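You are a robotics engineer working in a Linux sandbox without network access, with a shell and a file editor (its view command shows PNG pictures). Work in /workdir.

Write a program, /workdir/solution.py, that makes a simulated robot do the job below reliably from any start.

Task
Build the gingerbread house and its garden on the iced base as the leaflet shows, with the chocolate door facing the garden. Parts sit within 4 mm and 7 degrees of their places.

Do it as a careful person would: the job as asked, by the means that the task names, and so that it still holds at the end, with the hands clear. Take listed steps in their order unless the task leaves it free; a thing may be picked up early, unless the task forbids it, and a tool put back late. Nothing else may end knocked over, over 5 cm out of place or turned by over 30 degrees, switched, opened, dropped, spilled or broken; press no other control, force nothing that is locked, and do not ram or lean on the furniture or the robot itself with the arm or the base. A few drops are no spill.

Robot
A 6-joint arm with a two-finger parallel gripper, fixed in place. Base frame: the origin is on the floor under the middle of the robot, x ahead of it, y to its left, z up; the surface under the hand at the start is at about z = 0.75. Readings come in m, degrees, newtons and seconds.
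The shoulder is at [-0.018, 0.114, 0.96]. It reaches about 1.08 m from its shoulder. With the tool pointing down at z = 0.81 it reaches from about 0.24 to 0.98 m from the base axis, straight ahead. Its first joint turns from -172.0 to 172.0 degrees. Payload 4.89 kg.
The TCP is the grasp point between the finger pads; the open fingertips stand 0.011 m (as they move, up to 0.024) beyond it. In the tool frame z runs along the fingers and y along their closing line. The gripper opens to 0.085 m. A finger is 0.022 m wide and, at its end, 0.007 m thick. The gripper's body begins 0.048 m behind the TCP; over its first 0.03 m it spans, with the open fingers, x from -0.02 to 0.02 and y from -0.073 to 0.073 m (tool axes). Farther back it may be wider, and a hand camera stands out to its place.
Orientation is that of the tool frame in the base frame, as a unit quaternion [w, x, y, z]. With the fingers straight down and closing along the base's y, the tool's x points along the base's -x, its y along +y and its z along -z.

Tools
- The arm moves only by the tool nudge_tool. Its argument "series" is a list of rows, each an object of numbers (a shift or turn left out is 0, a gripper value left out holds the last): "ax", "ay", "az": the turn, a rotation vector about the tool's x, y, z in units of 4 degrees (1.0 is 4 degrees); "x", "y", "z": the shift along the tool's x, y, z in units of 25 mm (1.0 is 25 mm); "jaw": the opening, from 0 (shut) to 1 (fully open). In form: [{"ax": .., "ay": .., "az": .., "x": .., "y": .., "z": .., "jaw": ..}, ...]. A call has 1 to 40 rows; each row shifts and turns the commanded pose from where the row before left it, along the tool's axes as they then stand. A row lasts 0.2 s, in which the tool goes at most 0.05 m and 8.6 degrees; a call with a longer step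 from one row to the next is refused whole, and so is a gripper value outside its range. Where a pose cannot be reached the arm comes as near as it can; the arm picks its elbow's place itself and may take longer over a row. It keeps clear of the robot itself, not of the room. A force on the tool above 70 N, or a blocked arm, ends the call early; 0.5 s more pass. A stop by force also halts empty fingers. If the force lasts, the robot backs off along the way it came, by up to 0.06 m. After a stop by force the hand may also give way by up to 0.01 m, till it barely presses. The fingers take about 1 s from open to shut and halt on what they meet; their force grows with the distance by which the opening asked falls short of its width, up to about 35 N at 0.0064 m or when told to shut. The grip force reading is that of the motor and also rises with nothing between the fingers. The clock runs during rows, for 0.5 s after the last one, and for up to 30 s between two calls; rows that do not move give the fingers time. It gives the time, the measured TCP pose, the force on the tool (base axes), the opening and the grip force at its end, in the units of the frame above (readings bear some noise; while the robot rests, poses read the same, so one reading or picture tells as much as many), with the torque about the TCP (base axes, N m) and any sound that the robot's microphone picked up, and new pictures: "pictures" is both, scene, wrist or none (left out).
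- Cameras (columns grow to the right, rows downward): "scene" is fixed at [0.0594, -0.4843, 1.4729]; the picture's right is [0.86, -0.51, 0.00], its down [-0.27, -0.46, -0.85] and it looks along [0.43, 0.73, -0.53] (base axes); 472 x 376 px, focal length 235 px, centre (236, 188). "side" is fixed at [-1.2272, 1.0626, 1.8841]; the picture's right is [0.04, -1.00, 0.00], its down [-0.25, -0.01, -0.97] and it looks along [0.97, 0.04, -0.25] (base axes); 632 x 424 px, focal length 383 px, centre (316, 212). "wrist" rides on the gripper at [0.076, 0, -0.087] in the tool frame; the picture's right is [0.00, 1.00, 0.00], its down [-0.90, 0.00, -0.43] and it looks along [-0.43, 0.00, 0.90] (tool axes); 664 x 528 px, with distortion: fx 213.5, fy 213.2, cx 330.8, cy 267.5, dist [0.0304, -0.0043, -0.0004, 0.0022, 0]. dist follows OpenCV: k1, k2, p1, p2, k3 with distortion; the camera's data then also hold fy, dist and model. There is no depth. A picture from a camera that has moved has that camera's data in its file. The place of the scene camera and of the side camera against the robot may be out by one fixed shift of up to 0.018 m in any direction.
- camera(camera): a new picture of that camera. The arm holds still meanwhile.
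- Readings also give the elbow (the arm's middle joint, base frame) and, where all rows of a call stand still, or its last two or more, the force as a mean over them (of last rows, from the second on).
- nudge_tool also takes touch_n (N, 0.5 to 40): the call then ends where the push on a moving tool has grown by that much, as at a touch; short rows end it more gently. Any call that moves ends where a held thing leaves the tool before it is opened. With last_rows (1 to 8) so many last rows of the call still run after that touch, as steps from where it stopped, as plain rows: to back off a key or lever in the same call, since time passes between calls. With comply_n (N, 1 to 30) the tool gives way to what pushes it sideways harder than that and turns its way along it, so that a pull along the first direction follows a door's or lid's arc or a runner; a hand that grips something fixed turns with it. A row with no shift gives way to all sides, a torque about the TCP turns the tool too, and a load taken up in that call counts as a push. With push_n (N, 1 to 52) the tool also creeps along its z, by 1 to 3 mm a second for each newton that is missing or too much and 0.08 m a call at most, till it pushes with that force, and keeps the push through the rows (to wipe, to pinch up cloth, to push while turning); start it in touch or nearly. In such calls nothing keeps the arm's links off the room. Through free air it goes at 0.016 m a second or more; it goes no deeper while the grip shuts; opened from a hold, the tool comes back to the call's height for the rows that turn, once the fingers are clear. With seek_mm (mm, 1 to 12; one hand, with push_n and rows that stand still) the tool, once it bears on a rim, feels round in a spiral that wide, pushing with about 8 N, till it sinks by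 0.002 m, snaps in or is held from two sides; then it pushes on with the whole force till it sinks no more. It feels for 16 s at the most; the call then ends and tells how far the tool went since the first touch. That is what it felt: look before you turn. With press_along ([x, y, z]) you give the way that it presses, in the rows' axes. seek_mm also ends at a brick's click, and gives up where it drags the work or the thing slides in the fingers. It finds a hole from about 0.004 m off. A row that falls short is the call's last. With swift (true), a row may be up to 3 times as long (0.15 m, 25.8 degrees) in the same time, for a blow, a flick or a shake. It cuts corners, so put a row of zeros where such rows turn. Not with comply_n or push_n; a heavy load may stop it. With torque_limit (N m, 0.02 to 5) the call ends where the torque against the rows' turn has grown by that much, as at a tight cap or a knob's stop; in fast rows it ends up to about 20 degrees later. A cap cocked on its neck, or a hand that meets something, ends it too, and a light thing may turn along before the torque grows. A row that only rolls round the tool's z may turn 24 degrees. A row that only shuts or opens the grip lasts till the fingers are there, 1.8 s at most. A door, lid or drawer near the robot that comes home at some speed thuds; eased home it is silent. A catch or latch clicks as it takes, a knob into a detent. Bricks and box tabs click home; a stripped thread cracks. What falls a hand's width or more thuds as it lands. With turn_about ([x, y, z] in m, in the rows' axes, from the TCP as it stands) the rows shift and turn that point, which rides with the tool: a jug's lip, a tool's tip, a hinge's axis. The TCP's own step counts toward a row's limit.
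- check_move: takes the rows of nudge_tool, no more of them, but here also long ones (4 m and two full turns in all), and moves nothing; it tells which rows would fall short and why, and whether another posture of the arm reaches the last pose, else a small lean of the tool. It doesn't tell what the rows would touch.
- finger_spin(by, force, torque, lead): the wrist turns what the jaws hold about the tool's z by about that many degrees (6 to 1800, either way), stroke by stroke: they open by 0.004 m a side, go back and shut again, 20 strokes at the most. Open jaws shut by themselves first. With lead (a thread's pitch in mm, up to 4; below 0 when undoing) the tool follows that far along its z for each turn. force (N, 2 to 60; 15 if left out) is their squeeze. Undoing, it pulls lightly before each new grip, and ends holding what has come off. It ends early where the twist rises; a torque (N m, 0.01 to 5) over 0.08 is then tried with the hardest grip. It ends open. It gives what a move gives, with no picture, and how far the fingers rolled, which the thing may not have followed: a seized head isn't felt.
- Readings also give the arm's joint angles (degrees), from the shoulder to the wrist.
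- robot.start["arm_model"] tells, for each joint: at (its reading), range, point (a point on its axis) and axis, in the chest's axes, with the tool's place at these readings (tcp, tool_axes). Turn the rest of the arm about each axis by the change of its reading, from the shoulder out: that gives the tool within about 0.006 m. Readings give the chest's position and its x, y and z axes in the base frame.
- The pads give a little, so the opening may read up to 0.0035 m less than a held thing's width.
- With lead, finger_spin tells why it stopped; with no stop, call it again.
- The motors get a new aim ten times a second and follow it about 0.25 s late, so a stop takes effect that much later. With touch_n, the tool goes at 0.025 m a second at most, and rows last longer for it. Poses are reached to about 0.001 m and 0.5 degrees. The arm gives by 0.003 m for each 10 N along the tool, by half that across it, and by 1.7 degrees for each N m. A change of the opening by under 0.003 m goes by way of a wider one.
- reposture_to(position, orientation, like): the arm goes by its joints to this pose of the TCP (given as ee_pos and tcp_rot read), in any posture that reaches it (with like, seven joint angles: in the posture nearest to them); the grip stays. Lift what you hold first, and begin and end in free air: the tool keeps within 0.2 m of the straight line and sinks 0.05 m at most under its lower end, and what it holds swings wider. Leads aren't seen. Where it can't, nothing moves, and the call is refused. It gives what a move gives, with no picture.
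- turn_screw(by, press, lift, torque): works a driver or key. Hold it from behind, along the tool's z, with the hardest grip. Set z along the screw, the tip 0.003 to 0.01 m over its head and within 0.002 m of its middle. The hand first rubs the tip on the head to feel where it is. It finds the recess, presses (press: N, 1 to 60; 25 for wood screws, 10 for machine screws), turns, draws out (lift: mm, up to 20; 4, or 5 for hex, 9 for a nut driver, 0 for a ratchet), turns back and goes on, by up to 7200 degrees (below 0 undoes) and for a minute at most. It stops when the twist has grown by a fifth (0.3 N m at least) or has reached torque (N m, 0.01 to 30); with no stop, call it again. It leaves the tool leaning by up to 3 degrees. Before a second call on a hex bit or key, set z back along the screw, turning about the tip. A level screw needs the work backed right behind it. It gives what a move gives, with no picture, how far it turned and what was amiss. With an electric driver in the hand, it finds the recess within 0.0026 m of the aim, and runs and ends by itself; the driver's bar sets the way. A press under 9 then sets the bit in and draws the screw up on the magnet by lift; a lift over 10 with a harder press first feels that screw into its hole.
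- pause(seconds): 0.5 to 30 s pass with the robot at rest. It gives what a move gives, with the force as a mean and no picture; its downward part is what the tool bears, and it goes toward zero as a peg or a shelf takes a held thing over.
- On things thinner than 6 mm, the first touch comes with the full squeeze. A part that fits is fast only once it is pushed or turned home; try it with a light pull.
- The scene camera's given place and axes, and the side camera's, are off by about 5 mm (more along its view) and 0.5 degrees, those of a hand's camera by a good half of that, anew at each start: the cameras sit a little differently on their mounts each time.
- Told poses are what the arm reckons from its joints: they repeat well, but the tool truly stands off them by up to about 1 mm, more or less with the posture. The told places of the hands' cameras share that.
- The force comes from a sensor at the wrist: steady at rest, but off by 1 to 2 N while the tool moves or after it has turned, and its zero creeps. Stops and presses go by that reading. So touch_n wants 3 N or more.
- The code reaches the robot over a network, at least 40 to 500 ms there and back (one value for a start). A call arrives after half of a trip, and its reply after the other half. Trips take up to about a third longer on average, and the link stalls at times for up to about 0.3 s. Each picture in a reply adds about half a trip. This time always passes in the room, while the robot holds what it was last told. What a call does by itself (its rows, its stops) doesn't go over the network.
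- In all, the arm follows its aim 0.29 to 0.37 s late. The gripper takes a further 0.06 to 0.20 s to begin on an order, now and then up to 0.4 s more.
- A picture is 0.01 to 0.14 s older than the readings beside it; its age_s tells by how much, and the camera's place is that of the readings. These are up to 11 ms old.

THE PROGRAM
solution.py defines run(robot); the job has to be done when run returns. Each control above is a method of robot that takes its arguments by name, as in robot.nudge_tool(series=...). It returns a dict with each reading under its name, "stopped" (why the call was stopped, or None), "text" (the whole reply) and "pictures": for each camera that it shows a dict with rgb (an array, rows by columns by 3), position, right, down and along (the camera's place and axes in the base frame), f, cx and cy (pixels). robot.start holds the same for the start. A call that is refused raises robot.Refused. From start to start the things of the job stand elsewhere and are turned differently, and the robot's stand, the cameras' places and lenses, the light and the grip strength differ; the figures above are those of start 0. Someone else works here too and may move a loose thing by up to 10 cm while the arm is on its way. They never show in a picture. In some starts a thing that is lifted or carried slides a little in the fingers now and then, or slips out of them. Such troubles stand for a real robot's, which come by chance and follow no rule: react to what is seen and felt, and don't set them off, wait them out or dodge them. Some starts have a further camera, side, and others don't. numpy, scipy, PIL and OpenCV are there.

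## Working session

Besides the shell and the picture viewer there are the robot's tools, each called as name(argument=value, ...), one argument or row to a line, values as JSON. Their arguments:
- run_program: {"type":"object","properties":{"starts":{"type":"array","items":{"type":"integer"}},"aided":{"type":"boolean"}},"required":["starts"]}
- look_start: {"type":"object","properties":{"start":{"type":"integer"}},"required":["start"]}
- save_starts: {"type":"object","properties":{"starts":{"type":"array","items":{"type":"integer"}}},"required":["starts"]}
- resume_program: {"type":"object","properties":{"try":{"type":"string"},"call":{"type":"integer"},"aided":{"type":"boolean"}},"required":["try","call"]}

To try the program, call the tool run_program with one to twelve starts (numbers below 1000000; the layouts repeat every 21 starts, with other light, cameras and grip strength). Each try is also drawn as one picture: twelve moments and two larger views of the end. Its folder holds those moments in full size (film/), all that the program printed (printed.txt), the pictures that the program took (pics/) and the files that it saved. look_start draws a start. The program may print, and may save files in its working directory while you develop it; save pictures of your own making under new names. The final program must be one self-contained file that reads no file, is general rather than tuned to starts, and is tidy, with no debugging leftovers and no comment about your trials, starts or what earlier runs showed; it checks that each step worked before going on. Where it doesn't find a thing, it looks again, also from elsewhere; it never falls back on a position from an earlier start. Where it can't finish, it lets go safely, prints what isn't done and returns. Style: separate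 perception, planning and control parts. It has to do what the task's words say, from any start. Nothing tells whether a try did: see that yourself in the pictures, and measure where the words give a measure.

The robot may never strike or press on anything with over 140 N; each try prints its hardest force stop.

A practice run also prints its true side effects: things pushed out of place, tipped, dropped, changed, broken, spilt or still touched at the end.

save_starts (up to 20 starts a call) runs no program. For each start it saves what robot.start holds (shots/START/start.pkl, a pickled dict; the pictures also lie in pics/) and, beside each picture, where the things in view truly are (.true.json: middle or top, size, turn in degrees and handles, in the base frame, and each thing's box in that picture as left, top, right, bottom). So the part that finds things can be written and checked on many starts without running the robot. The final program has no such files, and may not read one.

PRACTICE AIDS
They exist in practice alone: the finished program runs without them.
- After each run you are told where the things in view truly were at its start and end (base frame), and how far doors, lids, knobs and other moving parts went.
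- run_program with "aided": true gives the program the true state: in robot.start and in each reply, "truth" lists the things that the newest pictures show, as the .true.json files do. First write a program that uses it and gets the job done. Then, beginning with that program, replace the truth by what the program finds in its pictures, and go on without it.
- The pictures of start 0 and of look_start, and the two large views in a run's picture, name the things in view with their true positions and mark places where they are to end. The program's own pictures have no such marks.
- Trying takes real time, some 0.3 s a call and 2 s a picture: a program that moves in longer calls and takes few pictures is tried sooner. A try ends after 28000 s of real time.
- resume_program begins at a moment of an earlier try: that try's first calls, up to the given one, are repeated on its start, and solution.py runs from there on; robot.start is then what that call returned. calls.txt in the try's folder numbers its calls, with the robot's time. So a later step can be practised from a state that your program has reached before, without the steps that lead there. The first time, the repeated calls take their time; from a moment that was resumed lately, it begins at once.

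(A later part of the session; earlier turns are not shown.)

```bash
cd /workdir; cat src/30_perception.py src/35_parts.py
```

```text
# ====================================================================================== perception

CAMERA_MOUNT = shift(0.076, 0, -0.087) @ turn(y=-25.5) @ turn(z=90)


@dataclass
class Rig:
    """What is calibrated: the kit frame in the robot's frame, the camera on the tool, and its white balance."""
    kit: np.ndarray = field(default_factory=lambda: shift(z=BASE_HEIGHT))
    mount: np.ndarray = field(default_factory=CAMERA_MOUNT.copy)
    gain: np.ndarray = field(default_factory=lambda: np.ones(3))


def reading_pose(reply):
    """The tool's pose in the robot's frame; the wrist camera's axes, where given, are the finer reading."""
    T = shift(*reply["ee_pos"])
    picture = (reply.get("pictures") or {}).get("wrist")
    if picture:
        axes = np.array([picture[k] for k in ("right", "down", "along")]).T
        T[:3, :3] = Rotation.from_matrix(axes).as_matrix() @ CAMERA_MOUNT[:3, :3].T
    else:
        T[:3, :3] = Rotation.from_quat(np.roll(reply["tcp_rot"], -1)).as_matrix()
    return T


class Shot:
    """A wrist picture.  `told` is the tool's pose by the arm's reckoning, `tool` the best estimate of it."""

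    def __init__(self, reply, rig):
        picture = reply["pictures"]["wrist"]
        self.rgb = (np.asarray(picture["rgb"]) * rig.gain).astype(np.float32)
        self.focal = np.array([picture["f"], picture.get("fy", picture["f"])])
        self.centre = np.array([picture["cx"], picture["cy"]])
        self.distortion = np.asarray(picture.get("dist", np.zeros(5)), float)
        self.tool = self.told = inv(rig.kit) @ reading_pose(reply)
        self.mount, self.gripper = rig.mount, gripper(round(reply["width"], 4))

    @property
    def camera(self):
        return self.tool @ self.mount

    @property
    def eye(self):
        return self.camera[:3, 3]

    def project(self, points, camera=None):
        q = apply(inv(self.camera if camera is None else camera), points)
        depth = np.maximum(q[..., 2], 0.3 * np.abs(q[..., :2]).max(-1) + 1e-6)
        x, y = q[..., 0] / depth, q[..., 1] / depth
        k1, k2, p1, p2, k3 = self.distortion
        r = np.minimum(x * x + y * y, 4.5)
        gain = 1 + r * (k1 + r * (k2 + r * k3))
        return np.stack([x * gain + 2 * p1 * x * y + p2 * (r + 2 * x * x),
                         y * gain + 2 * p2 * x * y + p1 * (r + 2 * y * y)], -1) * self.focal + self.centre

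    def rays(self, pixels):
        """Unit directions of view through the pixels."""
        flat = (np.reshape(pixels, (-1, 1, 2)) - self.centre) / self.focal
        flat = cv2.undistortPoints(flat, np.eye(3), self.distortion)[:, 0]
        return unit(np.c_[flat, np.ones(len(flat))]) @ self.camera[:3, :3].T

    def sample(self, pixels, image=None, smooth=cv2.INTER_LINEAR):
        spots = np.asarray(pixels, np.float32)
        values = cv2.remap(self.rgb if image is None else image, spots.reshape(-1, spots.shape[-2], 2), None, smooth,
                           borderMode=cv2.BORDER_REPLICATE)
        return values.reshape(spots.shape[:-1] + values.shape[2:])

    def framed(self, pixels, margin=5):
        return ((pixels > margin) & (pixels < np.array(self.rgb.shape[1::-1]) - 1 - margin)).all(-1)

    def ground(self, pixels, level):
        """Where the rays through the pixels meet a level plane; far away if they don't."""
        rays = self.rays(pixels)
        return self.eye + rays * (level - self.eye[2]) / np.minimum(rays[:, 2:], -0.01)

    def mask(self, things=(), margin=3):
        """The pixels that the gripper and the things, given as (shape, pose), may cover."""
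        mask = np.zeros(self.rgb.shape[:2], np.uint8)
        for shape, at in [(self.gripper, self.tool), *things]:
            for solid in shape.solids:
                pixels = self.project(apply(at, solid.vertices))
                if self.framed(pixels, -100).any():
                    cv2.fillConvexPoly(mask, cv2.convexHull(np.round(pixels).astype(np.int32)), 1)
        return cv2.dilate(mask, np.ones((2 * margin + 1,) * 2, np.uint8))

    def sees(self, points, things=()):
        """Which points show in the picture, past the gripper and the things."""
        seen = self.framed(self.project(points))
        for shape, at in [(self.gripper, self.tool), *things]:
            local, eye = apply(inv(at), points), apply(inv(at), self.eye)
            for solid in shape.solids:
                if seen.any():
                    seen[seen] = ~solid.blocks(local[seen], eye)
        return seen

    def normals(self, points, along):
        """Pixels of edge samples, and unit normals of the edges in the picture."""
        pixels = self.project(points)
        tangent = unit(self.project(points + along * 0.1 * MM) - pixels)
        return pixels, tangent[..., ::-1] * [-1, 1]

    def find_edges(self, pixels, normals, reach, rising=False):
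        """Where the clearest edge lies along each normal, and how strong it is."""
        steps = np.arange(-reach - 2, reach + 2.01, 0.25)
        line = pixels[:, None] + normals[:, None] * steps[:, None]
        tangent = (normals[:, ::-1] * [1, -1])[:, None]
        profile = np.mean([self.sample(line + k * tangent, smooth=cv2.INTER_CUBIC) for k in (-1, 0, 1)], 0)
        slope = 4 * gaussian_filter1d(profile, 2, axis=1, order=1)
        strength = slope.mean(2) if rising else np.sqrt((slope ** 2).mean(2))
        peaks = (strength[:, 1:-1] >= strength[:, :-2]) & (strength[:, 1:-1] > strength[:, 2:])
        merit = peaks * strength[:, 1:-1] * (np.abs(steps[1:-1]) <= reach) / (1 + (steps[1:-1] / reach) ** 2)
        rows, i = np.arange(len(pixels)), merit.argmax(1) + 1
        a, b, c = (strength[rows, i + k] for k in (-1, 0, 1))
        offset = steps[i] + 0.25 * np.clip((a - c) / (2 * (a - 2 * b + c) - 1e-9), -1, 1)
        return pixels + normals * offset[:, None], np.where(merit.max(1) > 0, b, 0)

    def top_view(self, level, things=()):
        """The picture laid out on a level plane: the cells' places, their colours, and which are in plain view."""
        axis = np.arange(-0.55, 0.55, CELL)
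        x, y = np.meshgrid(axis + self.tool[0, 3], axis + self.tool[1, 3])
        places = np.dstack([x, y, np.full_like(x, level)])
        pixels = self.project(places)
        seen = self.framed(pixels) & (self.sample(pixels, self.mask(things), cv2.INTER_NEAREST) == 0)
        return places, self.sample(pixels), seen


CELL = 2.5 * MM      # of top views


def match_pattern(places, evidence, outlines, half):
    """The level pose at which the outlines best match the evidence of a top view, and the match (0 to 1)."""
    noise = np.random.default_rng(0).normal(0, 0.01, evidence.shape)
    evidence = (cv2.GaussianBlur(evidence, (0, 0), 1.5) + noise).astype(np.float32)
    best = None, 0.0
    for yaw in range(0, 360, 3):
        pattern = np.zeros((2 * half + 1,) * 2, np.float32)
        for outline in outlines:
            corners = np.array(outline) * MM @ turn(z=yaw)[:2, :2].T / CELL + half
            cv2.fillPoly(pattern, [np.round(corners * 16).astype(np.int32)], 1.0, shift=4)
        match = cv2.matchTemplate(evidence, cv2.GaussianBlur(pattern, (0, 0), 1.5), cv2.TM_CCOEFF_NORMED)
        _, score, _, (column, row) = cv2.minMaxLoc(match)
        if score > best[1]:
            best = shift(*places[row + half, column + half]) @ turn(z=yaw), score
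    return best


def solve(misfit, start, spread, softness):
    """Robust least squares on pixel misfits, with each unknown held toward zero by its spread."""
    def residuals(v):
        r = misfit(v)
        return np.r_[np.sign(r) * softness * np.sqrt(np.log1p((r / softness) ** 2)), v / spread]

    return least_squares(residuals, start, x_scale=spread, max_nfev=25).x


# ------------------------------------------------------------------------------------ the iced base

def base_edges():
    """Samples on the edges of the iced top: points, directions, and normals toward the icing."""
    rows = []
    rims = [(o, 0, 1) for o in BASE_SLOTS + BASE_HOLES] + [(o, 0.8, 1) for o in BASE_PATH]
    for outline, height, sign in rims + [(oblong(0, 0, 240.2, 250.2), 0, -1)]:
        corners = np.c_[outline, np.full(len(outline), height)] * MM
        for a, b in zip(corners, np.roll(corners, -1, 0)):
            count, along = max(1, int(np.linalg.norm(b - a) / (4 * MM))), unit(b - a)
            rows += [(point, along, sign * np.cross(along, [0, 0, 1])) for point in between(a, b, count)]
    return np.array(rows).transpose(1, 0, 2)


BASE_EDGES = base_edges()


def match_base(shot, base, reach, things=()):
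    """Edge points of the iced top, the pixels where they were found, their normals, and the share of the
    visible ones that were found."""
    points, along, toward_icing = BASE_EDGES
    on_rim = np.abs(points).max(1) > 0.12
    side_shows = ((apply(inv(base), shot.eye) - points) * toward_icing).sum(1) < 0
    seen = shot.sees(apply(base, points), things) & ~(on_rim & side_shows)
    if seen.sum() < 10:
        return points[:0], np.zeros((0, 2)), np.zeros((0, 2)), 0.0
    placed = apply(base, points[seen])
    pixels, normals = shot.normals(placed, along[seen] @ base[:3, :3].T)
    icing = shot.project(placed + toward_icing[seen] @ base[:3, :3].T * 0.1 * MM) - pixels
    normals *= np.sign((icing * normals).sum(1))[:, None]
    found, strength = shot.find_edges(pixels, normals, reach, rising=True)
    good = strength > 4
    return points[seen][good], found[good], normals[good], good.mean()


def spot_base(shot):
    """A rough pose of the iced base from its pattern of slots, and how well that matched (0 to 1)."""
    places, colours, seen = shot.top_view(0.0)
    grey = colours.min(2)
    around = cv2.morphologyEx(grey, cv2.MORPH_CLOSE, np.ones((9, 9), np.uint8))
    dark = np.clip((around - grey) / (around + 20), 0, 0.4) * seen
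    on_white = np.clip(around / np.percentile(around[seen], 98), 0, 1) ** 2
    return match_pattern(places, dark * on_white, BASE_SLOTS + BASE_HOLES + BASE_PATH, 55)


def register(shot, base, reaches=(4, 2, 1.5), slack=1.5, twist=0.15, things=()):
    """The base's pose as this shot shows it near the given one, and the number of edge points that bear it out."""
    v = np.zeros(6)
    for reach in reaches:
        points, found, normals, _ = match_base(shot, base @ step(v), reach, things)
        if len(points) < 30:
            return base, 0
        misfit = lambda v: ((shot.project(apply(base @ step(v), points)) - found) * normals).sum(1)
        v = solve(misfit, v, np.array([slack] * 3 + [min(twist, 0.3)] * 2 + [twist]), reach / 4)
    return base @ step(v), int((np.abs(misfit(v)) < 0.7).sum())


def calibrate(shots, rig):
    """A better rig from several shots of the base, and the share of the base's edges that bear it out."""
    def unpack(v):
        cameras = [shot.tool @ step(v[10 + 6 * i:16 + 6 * i]) @ CAMERA_MOUNT @ step(v[4:10])
                   for i, shot in enumerate(shots)]
        return step([*v[:3], 0, 0, v[3]]), cameras

    def misfit(v):
        base, cameras = unpack(v)
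        return np.concatenate([((shot.project(apply(base, points), camera) - found) * normals).sum(1)
                               for shot, camera, (points, found, normals, _) in zip(shots, cameras, matches)])

    own = [register(shot, np.eye(4), (10, 6, 3, 2), 20, 3)[0] for shot in shots]
    matches = [match_base(shot, base, 2) for shot, base in zip(shots, own)]
    if min(len(match[0]) for match in matches) < 30:
        return rig, 0.0
    spread = np.array([50, 50, 20, 10] + [6] * 3 + [0.6] * 3 + ([0.3] * 3 + [0.05] * 3) * len(shots))
    v = solve(misfit, solve(misfit, 0 * spread, spread, 5.0), spread, 0.5)
    share = (np.abs(misfit(v)) < 0.7).mean() * np.mean([match[3] for match in matches])
    spots = grid(np.arange(-100, 101, 20), np.arange(-80, 121, 20), [0]) * MM
    icing = [shot.sample(shot.project(p[shot.sees(p)])) for shot, p in zip(shots, (apply(b, spots) for b in own))]
    gain = rig.gain * 170 / np.median(np.vstack(icing), 0)
    return Rig(rig.kit @ unpack(v)[0], CAMERA_MOUNT @ step(v[4:10]), gain), share


# ---------------------------------------------------------------------------------------- the parts

def likeness(colours, tint):
    """How well the colours match a tint, given as shares of red and green (0 to 1)."""
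    shares = (colours[..., :2] + 1) / (colours.sum(-1, keepdims=True) + 3)
    grey = np.array([1 / 3, 1 / 3])
    way = np.subtract(tint, grey)
    depth = (shares - grey) @ way / (way @ way)
    aside = np.abs(cross2(shares - grey, way)) / (way @ way) / np.maximum(depth, 0.5)
    return np.clip((depth - 0.5) / 0.25, 0, 1) * np.clip((0.3 - aside) / 0.12, 0, 1)


def traces(shot, shape, pose, others, grazing=0.2):
    """The contour samples of a shape that show in the shot, in the shape's frame."""
    contours = shape.contours(apply(inv(pose), shot.eye), grazing)
    seen = shot.sees(apply(pose, contours[0] + 0.3 * MM * contours[2]), [(shape, pose), *others])
    return [column[seen] for column in contours]


def flanks(shot, samples, poses, reach):
    """For each pose, the colours just inside and just outside the contour samples."""
    points, along, out, _ = samples
    placed = apply(poses, points)
    pixels, normals = shot.normals(placed, apply(poses, points + along) - placed)
    outward = shot.project(apply(poses, points + out * 0.1 * MM)) - pixels
    normals *= np.sign((outward * normals).sum(-1, keepdims=True)) * reach
    return shot.sample(pixels - normals), shot.sample(pixels + normals)


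def contrast(a, b):
    return np.tanh(np.abs(a - b).sum(-1) / (0.15 * (a + b).sum(-1) + 15))


def refine(shots, shape, place, start, slack, others):
    """Fits the numbers v of the pose place(v) to nearby edges; also gives the share of the rim that they bear out."""
    def misfit(v):
        pose = place(v)
        return np.concatenate([((shot.project(apply(pose, points)) - found) * normals).sum(1)
                               for shot, points, found, normals, _ in matches])

    v = start
    for reach in (3, 2, 1.5):
        pose, matches, expected = place(v), [], 0
        for shot in shots:
            points, along, _, rim = traces(shot, shape, pose, others)
            if len(points) < 4:
                continue
            pixels, normals = shot.normals(apply(pose, points), along @ pose[:3, :3].T)
            found, strength = shot.find_edges(pixels, normals, reach)
            good = strength > 2.5
            matches.append((shot, points[good], found[good], normals[good], rim[good]))
            expected += rim.sum()
        if expected < 4:
            return v, 0.0
        v = solve(misfit, v, slack, reach / 4)
    return v, ((np.abs(misfit(v)) < 0.8) & np.concatenate([match[4] for match in matches])).sum() / expected


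def tinted(shot, kind, pose, others):
    """The share of the part's visible rim that has the kind's tint."""
    samples = traces(shot, kind.shape, pose, others)
    if samples[3].sum() < 4:
        return 0.0
    return likeness(flanks(shot, samples, pose[None], 2.5)[0][0, samples[3]], kind.tint).mean()


def fit(shots, kind, guess, slack, others=(), pivot=None):
    """The pose of a part near a guess and how well the shots bear it out (0 to 1).

    `slack` is how far the pose may be off, as six numbers in the axes of `pivot` (the part's own if left out)."""
    pivot = guess if pivot is None else pivot
    slack, rest = np.array(slack, float), inv(pivot) @ guess
    place = lambda v: pivot @ step(v) @ rest
    random = np.random.default_rng(0)
    elite = np.zeros((1, 6))
    for scatter, reach in ((1.0, 3.0), (0.4, 2.0), (0.15, 1.5), (0.06, 1.0)):
        tries = np.vstack([elite, random.choice(elite, 1200) + random.normal(0, scatter, (1200, 6)) * slack])
        merit = -0.5 * ((tries / slack) ** 2).sum(1)
        for shot in shots:
            samples = traces(shot, kind.shape, place(elite[0]), others)
            if len(samples[0]):
                inner, outer = flanks(shot, samples, pivot @ steps(tries) @ rest, reach)
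                colouring = likeness(inner, kind.tint) - 0.5 * likeness(outer, kind.tint)
                merit += (contrast(inner, outer) + 0.5 * samples[3] * colouring).sum(1)
        elite = tries[np.argsort(-merit)[:30]]
    v, support = refine(shots, kind.shape, place, elite[0], slack, others)
    return place(v), support * min(1.0, max(tinted(shot, kind, place(v), others) for shot in shots) / 0.3)


def level_at(kind, pose):
    return shift(*(pose @ kind.shape.middle)[:3, 3])


def confirm(shot, kind, pose, others):
    """The pose of a resting part that is expected at `pose`, and how well the shot bears it out."""
    if stands(pose):
        pose, support = fit([shot], kind, pose, kind.stray, others)
    else:
        pose, support = fit([shot], kind, pose, (2, 2, 0.6, 0.6, 0.6, 2), others, level_at(kind, pose))
    return settled(kind, pose), support


def door_strength(shot, pose, others):
    """How much less red than its surroundings a gable's -y face is where a door would be (0 to 1)."""
    def redness(xs):
        points = apply(pose, grid(xs, [-6], np.arange(12, 31, 3)) * MM)
        points = points[shot.sees(points, others)]
        if len(points) < 9:
            return np.nan
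        colours = shot.sample(shot.project(points))
        return np.median((colours[:, 0] - colours[:, 2]) / (colours.sum(1) + 10))

    flanking = redness([-32, -29, -26, -23, 23, 26, 29, 32])
    return np.nan_to_num(1 - redness(np.arange(-8, 9, 2)) / flanking) if flanking > 0.15 else 0.0


# --------------------------------------------------------------------------------- parts gone astray

def find_balls(shot):
    """Rough middles of the cake pops' balls in the shot, from their sizes in it."""
    pink = (likeness(cv2.GaussianBlur(shot.rgb, (0, 0), 1), POP.tint) > 0.4).astype(np.uint8)
    pink = cv2.morphologyEx(pink, cv2.MORPH_OPEN, np.ones((5, 5), np.uint8))
    middles = []
    for blob in cv2.findContours(pink, cv2.RETR_EXTERNAL, cv2.CHAIN_APPROX_NONE)[0]:
        rays = shot.rays(blob[:, 0])
        facing = swing([0, 0, 1], rays.mean(0))
        flat = (apply(inv(facing), rays)[:, :2] * 1000).astype(np.float32)
        middle, radius = cv2.minEnclosingCircle(flat)
        if cv2.contourArea(flat) > 0.45 * np.pi * radius ** 2:
            ray = apply(facing, unit(np.array([*middle, 1000])))
            middles.append(shot.eye + ray * BALL_RADIUS / (radius / 1000 + 0.3 / shot.focal[0]))
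    return [middle for middle in middles if -0.05 < middle[2] < 0.07]


def aim_stick(shots, middle, allowed):
    """The pose of a pop with its ball at `middle`, with the allowed stick direction that the shots show best."""
    directions = unit(Ball(2).skin(0.045 * MM))
    directions = directions[allowed(directions)]
    lengths = np.r_[np.linspace(16, 48, 14), 53, 55, 57] * MM
    axis = middle + directions[:, None] * lengths[:, None]
    merit = np.zeros(len(directions))
    for shot in shots:
        across = unit(np.cross(directions[:, None], axis - shot.eye)) * 4.5 * MM
        pixels = shot.project(axis)
        hidden = shot.sample(pixels, shot.mask([(BALL.shape, shift(*middle))], 0), cv2.INTER_NEAREST)
        core, left, right = (shot.sample(shot.project(axis + side * across)) for side in (0, -1, 1))
        white = np.clip(1.5 - np.abs(core / (core.mean(-1, keepdims=True) + 1) - [1.02, 1, 0.97]).sum(-1) * 6, 0, 1)
        ridge = np.minimum(contrast(core, left), contrast(core, right)) * white * (hidden == 0)
        merit += ridge @ np.where(lengths < STICK, 1, -1)
    return shift(*middle) @ swing([0, 0, -1], directions[merit.argmax()])


def locate_pop(shots, middle, others):
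    """The pose of a resting pop whose ball is near `middle`, and how well the shots bear it out."""
    sight = shift(*middle) @ swing([0, 0, 1], unit(middle - shots[0].eye))
    pose, support = fit(shots, BALL, shift(*middle), (3, 3, 10, 0.01, 0.01, 0.01), others, sight)
    middle = pose[:3, 3]
    if middle[2] > 25 * MM or middle[2] < TABLE:
        return pose, support * (settled(POP, pose)[2, 2] > 0.9) * (TABLE < middle[2] < 45 * MM)
    allowed = lambda ways: (middle[2] + STICK * ways[:, 2] > TABLE) & (ways[:, 2] < 0.35)
    return fit(shots, POP, aim_stick(shots, middle, allowed), (1, 1, 1, 3, 3, 0.01), others)


def evidence(shot, kind, others):
    """For each pixel: 1 where it has the kind's tint and no known thing explains it, -1 where it lacks it, else 0."""
    blurred = cv2.GaussianBlur(shot.rgb, (0, 0), 1)
    tint = (likeness(blurred, kind.tint) > 0.5).astype(np.uint8)
    unknown = shot.mask([thing for thing in others if thing[0] not in (BASE, FIXTURES)], 2)
    if kind is FENCE:        # it has the colour of the table
        places = shot.ground(grid(*map(np.arange, tint.shape))[:, ::-1], BOARD)
        unknown |= (np.abs(places[:, :2] - [0, -0.02]) > [0.376, 0.166]).any(1).reshape(tint.shape)
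    gaps = cv2.getStructuringElement(cv2.MORPH_ELLIPSE, (19, 19) if kind is CANDY else (5, 5))
    tint = binary_fill_holes(cv2.morphologyEx(tint * (1 - unknown), cv2.MORPH_CLOSE, gaps))
    return np.where(tint, 1, unknown - 1.0).astype(np.float32)


def spot_part(shot, kind, others):
    """Rough places where the shot may show a part of this kind that is not among the others."""
    if kind is POP:
        known = [pose[:3, 3] - shot.eye for shape, pose in others if shape is POP.shape]
        return [middle for middle in find_balls(shot)
                if all(np.linalg.norm(np.cross(ball, unit(middle - shot.eye))) > BALL_RADIUS for ball in known)]
    blobs = cv2.morphologyEx((evidence(shot, kind, others) > 0).astype(np.uint8), cv2.MORPH_OPEN, np.ones((3, 3), np.uint8))
    _, _, stats, middles = cv2.connectedComponentsWithStats(blobs)
    order = [i + 1 for i in np.argsort(-stats[1:, cv2.CC_STAT_AREA])[:2] if stats[i + 1, cv2.CC_STAT_AREA] > 120]
    places = [shot.ground(middles[i], 0)[0] for i in order]
    return [place for place in places if (np.abs(place[:2]) < [0.45, 0.27]).all()]


def silhouette_poses(shots, kind, middle, others):
    """Distinct poses near `middle` in which the part best covers the evidence of the shots."""
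    random, centred = np.random.default_rng(0), inv(kind.shape.middle)
    points, areas = np.vstack([solid.patches(kind.shape.size / 9) for solid in kind.shape.solids]).swapaxes(0, 1)
    maps = [evidence(shot, kind, others) for shot in shots]

    def merits(poses, blur):
        placed = apply(poses @ centred, points).astype(np.float32)
        normals, total = apply(poses @ centred, points + areas) - placed, 0
        for shot, signs in zip(shots, maps):
            sight = shot.eye - placed
            spans = np.maximum((sight * normals).sum(-1), 0) / (sight ** 2).sum(-1) ** 1.5
            total += (spans * shot.sample(shot.project(placed), cv2.GaussianBlur(signs, (0, 0), blur))).sum(1)
        sunk = np.maximum(BOARD - 3 * MM - placed[..., 2].min(1), 0)
        return total - np.abs(total) * sunk / 0.05

    starts = steps(np.c_[random.normal(0, 18, (3000, 3)) + [0, 0, 10], np.zeros((3000, 3))])
    starts[:, :3, :3] = Rotation.random(len(starts), random_state=0).as_matrix()
    stances = [*kind.stances, turn(x=180)]
    for pose in starts[::2]:
        pose[:3, :3] = (turn(z=random.uniform(0, 360)) @ stances[random.integers(len(stances))])[:3, :3]
    starts = shift(*middle) @ starts
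    elite = starts[np.argsort(-merits(starts, 5))[:96]]
    for count, scatter in zip((96, 96, 48, 48, 24, 24, 24, 12, 12, 12), np.geomspace(10, 1.2, 10)):
        moves = random.normal(0, scatter, (count, 30, 6)) * [0.6, 0.6, 0.6, 1, 1, 1] * (np.arange(30) > 0)[:, None]
        tries = np.repeat(elite[:count], 30, 0) @ steps(moves.reshape(-1, 6))
        merit = merits(tries, 0.5 + scatter / 3).reshape(count, 30)
        elite = tries[np.arange(count) * 30 + merit.argmax(1)][np.argsort(-merit.max(1))]
    twins = [np.eye(4), turn(z=180)]
    distinct = []
    for pose in [*elite[:1], elite[0] @ turn(x=180), elite[0] @ turn(y=180), *elite[1:]]:
        if all(apart(pose @ twin, other)[1] > 15 for other in distinct for twin in twins):
            distinct.append(pose)
    return [pose @ centred for pose in distinct[:4]]


def locate_part(shots, kind, middle, others):
    """The pose of a part that lies anyhow near `middle`, and how well the shots bear it out."""
    if kind is POP:
        pose, support = locate_pop(shots, middle, others)
    else:
        pose, support = max((fit(shots, kind, guess, (2.5, 2.5, 5, 4, 4, 3), others, level_at(kind, guess))
                             for guess in silhouette_poses(shots, kind, middle, others)), key=lambda found: found[1])
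    return settled(kind, pose), support


# ---------------------------------------------------------------------------------- the part in hand

def trace_held(shot, kind, held):
    """The held part's edges as they show now.  Of a plate seen edge-on only those across it count; of a pop, the ball."""
    pose, shape = shot.tool @ held, BALL.shape if kind is POP else kind.shape
    points, along, out, rim = traces(shot, shape, pose, [(FIXTURES, np.eye(4))], 0.04)
    placed = apply(pose, points)
    found, strength = shot.find_edges(*shot.normals(placed, along @ pose[:3, :3].T), 6 if kind is ROOF else 2.5)
    edge_on = kind in PLATES and abs(held[1, 1]) > 0.9
    keep = (strength > 1.5) & ((np.abs(along[:, 1]) > 0.9) | (not edge_on))
    points = shot.eye + shot.rays(found) * np.linalg.norm(placed - shot.eye, axis=1, keepdims=True)
    return Tracing([column[keep] for column in (apply(inv(pose), points), along, out, rim)])


def follow_held(shot, kind, tracing, held, others):
    """The pose of the held part in the tool frame, and how well the shot bears it out (0 to 1)."""
    seen = replace(kind, shape=tracing)
    pads = shot.tool @ shift(z=12 * MM)
    kept, slid = (fit([shot], seen, shot.tool @ held, scale * np.array(kind.slide), others, pads) for scale in (0.05, 1))
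    moved = np.linalg.norm(apply(slid[0], kind.feet) - apply(shot.tool @ held, kind.feet), axis=1).max()
    note("   follow", round(kept[1], 2), six(inv(pads) @ slid[0] @ inv(held) @ shift(z=12*MM)), round(slid[1], 2), moved * 1000)
    if kept[1] < 0.7 * slid[1] and moved > 1.2 * MM:
        return inv(shot.tool) @ slid[0], slid[1]
    return held, max(kept[1], slid[1])
```

```bash
cd /workdir; cat src/40_planning.py src/50_control.py
```

```text
# ======================================================================================== planning

class Trouble(Exception):
    """A step did not work."""


class Slipped(Trouble):
    """The carried part has left the fingers."""


class Hopeless(Exception):
    """A part is past saving."""


class Kinematics:
    """The arm's joints, from the model in the first reading.  Poses are in the robot's frame."""

    def __init__(self, start):
        model = start["arm_model"]
        real = np.any(model["axis"], axis=1)
        self.points = np.add(model["point"], start["chest position"])[real]
        self.axes, self.rest, self.limits = (np.array(model[key])[real] for key in ("axis", "at", "range"))
        self.tool = reading_pose(start)

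    def forward(self, angles):
        """The tool's pose, and each joint's point and axis."""
        T, joints = np.eye(4), []
        for point, axis, change in zip(self.points, self.axes, angles - self.rest):
            joints.append((apply(T, point), T[:3, :3] @ axis))
            T = T @ shift(*point) @ turn(*axis * change) @ shift(*-point)
        return T @ self.tool, *np.swapaxes(joints, 0, 1)

    def inverse(self, pose, reserve=0.0):
        """The joint angles for a pose, or None if they do not keep `reserve` away from their limits."""
        angles = self.rest.copy()
        for _ in range(40):
            tool, points, axes = self.forward(angles)
            error = np.r_[pose[:3, 3] - tool[:3, 3], np.radians(rotvec(pose @ inv(tool)))]
            if np.linalg.norm(error) < 1e-6:
                angles[-1] = wrap(angles[-1])
                return angles if (np.abs(angles - self.limits.mean(1)) < np.ptp(self.limits, 1) / 2 - reserve).all() else None
            jacobian = np.c_[np.cross(axes, tool[:3, 3] - points), axes].T
            change = np.degrees(np.linalg.lstsq(jacobian, error, rcond=1e-3)[0])
            angles += change / max(1.0, np.abs(change).max() / 25)
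            angles[2] = max(angles[2], 1.0)      # the elbow stays bent the same way
        return None

    def glide(self, start, end, stride, swivel):
        """Poses on the way to `end`: the TCP goes straight, and the tool turns as the joints would turn it."""
        distance, angle = apart(start, end)
        if distance < stride and angle < swivel:
            return [end]
        a, b = self.inverse(start, -5), self.inverse(end, -5)
        if a is None or b is None:
            raise Trouble("the arm does not reach there")
        turned = lambda count: [self.forward(angles)[0] for angles in np.linspace(a, b, count + 1)]
        rate = 8 * max(apart(p, q)[1] for p, q in pairwise(turned(8)))
        poses = turned(int(max(distance / stride, rate / swivel)) + 1)
        for pose, point in zip(poses, np.linspace(start[:3, 3], end[:3, 3], len(poses))):
            pose[:3, 3] = point
        return poses[1:-1] + [end]


def raised(pose, height):
    return shift(z=max(0.0, height - pose[2, 3])) @ pose


@dataclass
class Plan:
    """How to take a part up, and where to set it down if it cannot go straight to its place."""
    grip: Grip
    opening: float
    cost: float
    rest: np.ndarray = None


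class Planner:
    """Chooses grips, seats and routes that keep the hand clear of the things, given as (shape, pose), the base first."""

    RISKS = {12: 0, 7: 0, 4: 4, 2: 11, 1: 16}    # the cost of each margin, in millimetres
    DETOUR = 12                                  # the cost of setting a part down on the way
    CORNER, SIZE = np.array([-700, -600]), np.array([1400, 1200])    # of the height maps, whose cells are millimetres
    BENDS = grid((0, -0.12, 0.12), (0, -0.12, -0.24, 0.12), [0])

    def __init__(self, kinematics, kit, things):
        self.kinematics, self.kit = kinematics, kit
        (_, base), *things = things
        self.floor, heights = (np.full(self.SIZE, level, np.float32) for level in (TABLE, -1.0))
        levels = [(oblong(0, -20, 760, 340), np.eye(4), BOARD), (oblong(0, 0, 240, 250), base, 0.0)]
        levels += [(outline, base, -12 * MM) for outline in BASE_SLOTS] + [(outline, base, 0.8 * MM) for outline in BASE_PATH]
        for outline, pose, level in levels:
            corners = self.cells(apply(pose, np.insert(outline, 2, 0, axis=1) * MM))
            cv2.fillConvexPoly(self.floor, np.array(corners[::-1], np.int32).T.copy(), level)
        for shape, pose in [*things, (LEAFLET, np.eye(4))]:
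            points = apply(pose, shape.skin)
            np.maximum.at(heights, self.cells(points), points[:, 2])
        widen = lambda relief, by: cv2.dilate(relief, cv2.getStructuringElement(cv2.MORPH_ELLIPSE, (2 * by + 1,) * 2))
        self.reliefs = {margin: np.maximum(widen(self.floor, margin) + 0.8 * MM, widen(heights, margin) + margin * MM / 2)
                        for margin in self.RISKS}

    def cells(self, points):
        return tuple(np.moveaxis(np.clip(np.round(points[..., :2] / MM).astype(int) - self.CORNER, 0, self.SIZE - 1), -1, 0))

    def overlap(self, points, margin):
        """How far the points would have to rise to be clear by the margin."""
        return (self.reliefs[margin][self.cells(points)] - points[..., 2]).max(-1)

    def body(self, tool, opening, reserve):
        """Points on the hand and the wrist; None if the pose is not in reach with this reserve (1 is ample, 0 none)."""
        angles = self.kinematics.inverse(self.kit @ tool, 7 * reserve)
        if angles is None:
            return None
        joints = self.kinematics.forward(angles)[1]
        wrist = [*apply(inv(self.kit), joints[3:5]), apply(tool, [0, 0, -WRIST_LENGTH])]
        points = np.vstack([apply(tool, gripper(opening).skin), apply(tool, CAMERA_BODY.skin),
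                            *(joint + WRIST_JOINT for joint in wrist)])
        off_own_body = np.linalg.norm((joints[3] - joints[0])[:2]) > 0.162 + 0.018 * reserve
        return points if off_own_body and points[:, 0].max() < ROOM_WALL - 0.014 * reserve else None

    def room(self, tool, opening):
        """The margin in millimetres that the hand has there and on its way in and out; -1 if that is out of reach."""
        if tool[2, 2] > -0.52:
            return -1
        if self.overlap(apply(tool, gripper(opening).skin), 1) > 0:
            return 0
        margin = max(self.RISKS)
        for distance, reserve in ((0, 1), (0.05, 0.7)):
            points = self.body(withdrawn(tool, distance), opening, reserve)
            if points is None:
                return -1
            margin = next((less for less in self.RISKS if less <= margin and self.overlap(points, less) <= 0), 0)
        return margin

    def viewpoint(self, view):
        """The view, raised or drawn toward the middle of the work till the arm can take it."""
        inward = unit(np.array([0, -0.04, view[2, 3]]) - view[:3, 3])
        for pull, rise in sorted(grid(np.arange(12), np.arange(5)), key=sum):
            if self.room(shift(*inward * 0.02 * pull + [0, 0, 0.025 * rise]) @ view, 0.04) >= 7:
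                return shift(*inward * 0.02 * pull + [0, 0, 0.025 * rise]) @ view
        raise Trouble("there is no room to look")

    def route(self, start, end, opening, load=None):
        """Waypoints that lead over everything.  A load, given as points in the tool frame, is kept low, so it is
        rather taken round things than over them."""
        stride, swivel = (20 * MM, 6.5) if load is None else (14 * MM, 5)
        line = inv(self.kit) @ np.array([self.kit @ start, *self.kinematics.glide(self.kit @ start, self.kit @ end, stride, swivel)])
        share = np.linspace(0, 1, len(line))[:, None]
        scale = min(1.0, apart(start, end)[0] / 0.25)
        ways = [steps(np.c_[3 * share * (1 - share) * ((1 - share) * a + share * b) * scale / MM, 0 * share * a]) @ line
                for a, b in product(self.BENDS, self.BENDS)]
        run = lambda way: np.r_[0, np.linalg.norm(np.diff(way[:, :2, 3], axis=0), axis=1).cumsum()]

        def cost(way):
            if load is None:
                return run(way)[-1]
            points = apply(way, load[::7])
            heights = points[..., 2].min(1) + self.overlap(points, 12) - BOARD
            off_board = np.maximum(-0.15 - points[..., 1].mean(1), 0)
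            return np.diff(run(way)) @ (1 + (heights + 3 * off_board)[1:] / 0.03)

        for way in sorted(ways, key=cost)[:60]:
            needs = []
            for tool in way:
                points = self.body(tool, opening, 0)
                if points is None:
                    break
                points = points if load is None else np.vstack([points, apply(tool, load)])
                needs.append(tool[2, 3] + self.overlap(points, 12) + 10 * MM)
            else:
                if load is None:
                    way[:, 2, 3] = np.maximum(way[:, 2, 3], max(needs))
                    return [*way[:-1:2], way[-1], end]
                needs[0], needs[-1] = max(needs[0], start[2, 3]), max(needs[-1], end[2, 3])
                way[:, 2, 3] = (maximum_filter1d(needs, 3) - 1.5 * np.abs(run(way)[:, None] - run(way))).max(1)
                return [*way, end]
        raise Trouble("there is no way there")

    def options(self, part, pose, grips):
        """The plans for taking a part at this pose with these grips, the best first."""
        plans = []
        for grip in grips:
            tool = pose @ grip.tool
            cost = grip.cost + abs(wrap(heading_of(tool) - 80)) / 90 + 6 * part.failed.count(grip)
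            for play, tightness in ((12, 0), (7, 2.5), (5, 5)):
                opening = grip.pinch.opening(play)
                margin = self.room(tool, opening)
                if margin > 0:
                    plans.append(Plan(grip, opening, cost + tightness + self.RISKS[margin]))
                if margin < 0 or margin >= 7:
                    break
        return sorted(plans, key=lambda plan: plan.cost)

    def resting_places(self, kind, pose):
        """Free level places for a part in each of its stances, the most open and the nearest first."""
        spots = grid(np.arange(-0.33, 0.34, 0.03), np.arange(-0.165, 0.11, 0.025), [0])
        around = np.insert(ring(0, 0, 0.1, 8) + ring(0, 0, 0.2, 12), 2, 0, axis=1)
        crowding = np.maximum(self.reliefs[12][self.cells(spots[:, None] + around)] - BOARD, 0).mean(1)
        spots = spots[np.argsort(crowding + 0.04 * np.linalg.norm(spots - pose[:3, 3], axis=1))]
        places = []
        for stance in kind.stances:
            lying = any(stance is flat for flat in FLAT)
            for yaw in range(0, 360, 45):
                turned = turn(z=yaw) @ stance @ inv(kind.shape.middle)
                turned = shift(z=-apply(turned, kind.shape.skin)[:, 2].min()) @ turned
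                points = spots[:, None] + apply(turned, kind.shape.skin[::3])
                under = self.floor[self.cells(points)]
                levels = under.max(1)
                even = (levels[:, None] - under < (1.0 if lying else 0.3) * MM).mean(1) >= (0.8 if lying else 1)
                free = even & (levels >= BOARD - MM) & (self.overlap(points, 7) < levels + 2 * MM)
                places += [(rank, shift(*spots[i, :2], levels[i]) @ turned) for rank, i in enumerate(np.flatnonzero(free)[:12:2])]
        return [place for _, place in sorted(places, key=lambda entry: entry[0])]

    def detour(self, part, pose):
        """The first move on the shortest way from an awkward pose to one from which the part can go to its place."""
        grips, places = part.kind.grips, self.resting_places(part.kind, pose)
        fits = lru_cache(None)(lambda i, grip: self.room(places[i] @ grip.tool, grip.pinch.opening(12)) >= 4)
        options, onward = self.options(part, pose, grips), [grip for grip in grips if grip.final and grip.cost < 2]
        for _ in range(3):
            useful = [i for i in range(len(places)) if any(fits(i, grip) for grip in onward)]
            for plan, i in product(options, useful):
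                if fits(i, plan.grip):
                    return replace(plan, cost=plan.cost + self.DETOUR, rest=places[i])
            onward = [grip for grip in grips if grip.cost < 2 and any(fits(i, grip) for i in useful)]
        return None

    def take(self, part):
        """The best plan for taking a part up.  A plate goes to its place only from standing square."""
        square = part.kind not in PLATES or stands(part.pose)
        plans = self.options(part, part.pose, [grip for grip in part.kind.grips if grip.final and square])[:1]
        if not plans or plans[0].cost > self.DETOUR + 2:
            plans += filter(None, [self.detour(part, part.pose)])
        if not plans:
            raise Hopeless("there is no room to grip it")
        return min(plans, key=lambda plan: plan.cost)

    def seat(self, seats, held, opening):
        """The seat that leaves the hand most room and lets the camera see the base."""
        def merit(seat):
            tool = seat @ inv(held)
            room = self.room(tool, opening)
            view = np.cos(np.radians(heading_of(tool) - bearing([0, 0.06, 0] - seat[:3, 3])))
            return -np.inf if room < 0 else room + 3 * view

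        best = max(seats, key=merit)
        if merit(best) == -np.inf:
            raise Trouble("its place is out of reach")
        return best


# ========================================================================================= control

class Arm:
    """Moves the tool through poses in the kit frame and keeps the newest readings."""

    def __init__(self, robot):
        self.robot, self.reply, self.rig = robot, robot.start, Rig()
        self.kinematics = Kinematics(robot.start)
        self.commanded = reading_pose(robot.start)
        self.lost = False                # whether a held thing was reported to have left the fingers

    @property
    def pose(self):
        return inv(self.rig.kit) @ reading_pose(self.reply)

    @property
    def opening(self):
        return self.reply["width"]

    def shot(self):
        if "wrist" not in (self.reply.get("pictures") or {}):
            self.reply = {**self.reply, **self.robot.camera(camera="wrist")}
        return Shot(self.reply, self.rig)

    def nudge(self, rows, **options):
        self.reply = self.robot.nudge_tool(series=rows, **options)
        self.lost |= "left the tool" in (self.reply["stopped"] or "")
        if self.reply["stopped"]:
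            self.commanded = reading_pose(self.reply)
        return not self.reply["stopped"]

    def move(self, *poses, stride=0.04, swivel=7.0, opening=None, look=False, **options):
        """Goes through the poses, at most `stride` and `swivel` to a row; tells whether nothing stopped it."""
        path = [self.commanded]
        for pose in poses:
            path += self.kinematics.glide(path[-1], self.rig.kit @ pose, stride, swivel)
        steps = [inv(a) @ b for a, b in pairwise(path + path[-1:] * 2)]
        rows = [dict(zip(("x", "y", "z", "ax", "ay", "az"), map(float, np.r_[d[:3, 3] / 0.025, rotvec(d) / 4])))
                for d in steps]
        if opening is not None:
            rows[0]["jaw"] = float(opening / FULL_OPENING)
        for first in range(0, len(rows), 40):
            if look and first + 40 >= len(rows):
                options["pictures"] = "wrist"
            if not self.nudge(rows[first:first + 40], **options):
                return False
        reached = reading_pose(self.reply)
        if apart(path[0], path[-1])[0] > 10 * MM:
            path[-1] = path[-1] @ turn(*rotvec(inv(path[-1]) @ reached) / 3)
        self.commanded = shift(*reached[:3, 3] - path[-1][:3, 3]) @ path[-1]
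        return apart(path[-1], reached)[0] < 6 * MM

    def align(self, pose, points, way):
        """Comes to the pose along `way` again and again, till the points (tool frame) stand a hair from their aims.

        The arm moves in steps of about a millimetre, so each coming ends a little differently."""
        aim = pose
        for count in range(14):
            self.move(shift(*-2 * MM * way) @ aim, aim)
            errors = apply(self.pose, points) - apply(pose, points)
            if np.linalg.norm(np.cross(errors, way), axis=1).max() < (0.33 + 0.025 * count) * MM:
                break
            aim = shift(*self.pose[:3, 3] - pose[:3, 3] - errors.mean(0)) @ pose
        note("   align", count, errors.mean(0) * 1000, np.linalg.norm(np.cross(errors, way), axis=1).max() * 1000)

    def advance(self, offset, **options):
        """Shifts the tool from where it is."""
        return self.move(shift(*offset) @ inv(self.rig.kit) @ self.commanded, **options)

    def grip(self, *openings):
        self.nudge([{"jaw": float(opening / FULL_OPENING)} for opening in openings])

    def holds(self, pinch, force):
        """Whether the fingers are on the part with this force; a close call is settled by more readings."""
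        readings = [self.reply["gripper_force"]]
        while abs(np.mean(readings) - force) < 0.5 and len(readings) < 4:
            readings.append(self.robot.pause(seconds=0.5)["gripper_force"])
        return self.opening < 1.03 * pinch.width * MM and np.mean(readings) >= force

    def squeeze(self, pinch):
        """Closes on a part till it is held well; tells whether it is.

        The fingers end up to a millimetre off what is asked.  Asking for less could crush a frail part, so
        they open a little and close again instead."""
        for count in range(20):
            asked = max(pinch.tightest, pinch.loosest - 0.4 * count)
            self.grip(*[pinch.opening(5 + count * 2.3 % 3)] * (count > 0), asked * MM)
            if "crash" in self.reply["text"]:
                raise Hopeless("it broke")
            if self.opening < (pinch.width - 2.5) * MM and self.reply["gripper_force"] < pinch.firm / 2:
                break
            if self.holds(pinch, pinch.firm * min(1, 1.4 - count / 20)):
                self.lost = False
                return True
        return False
```

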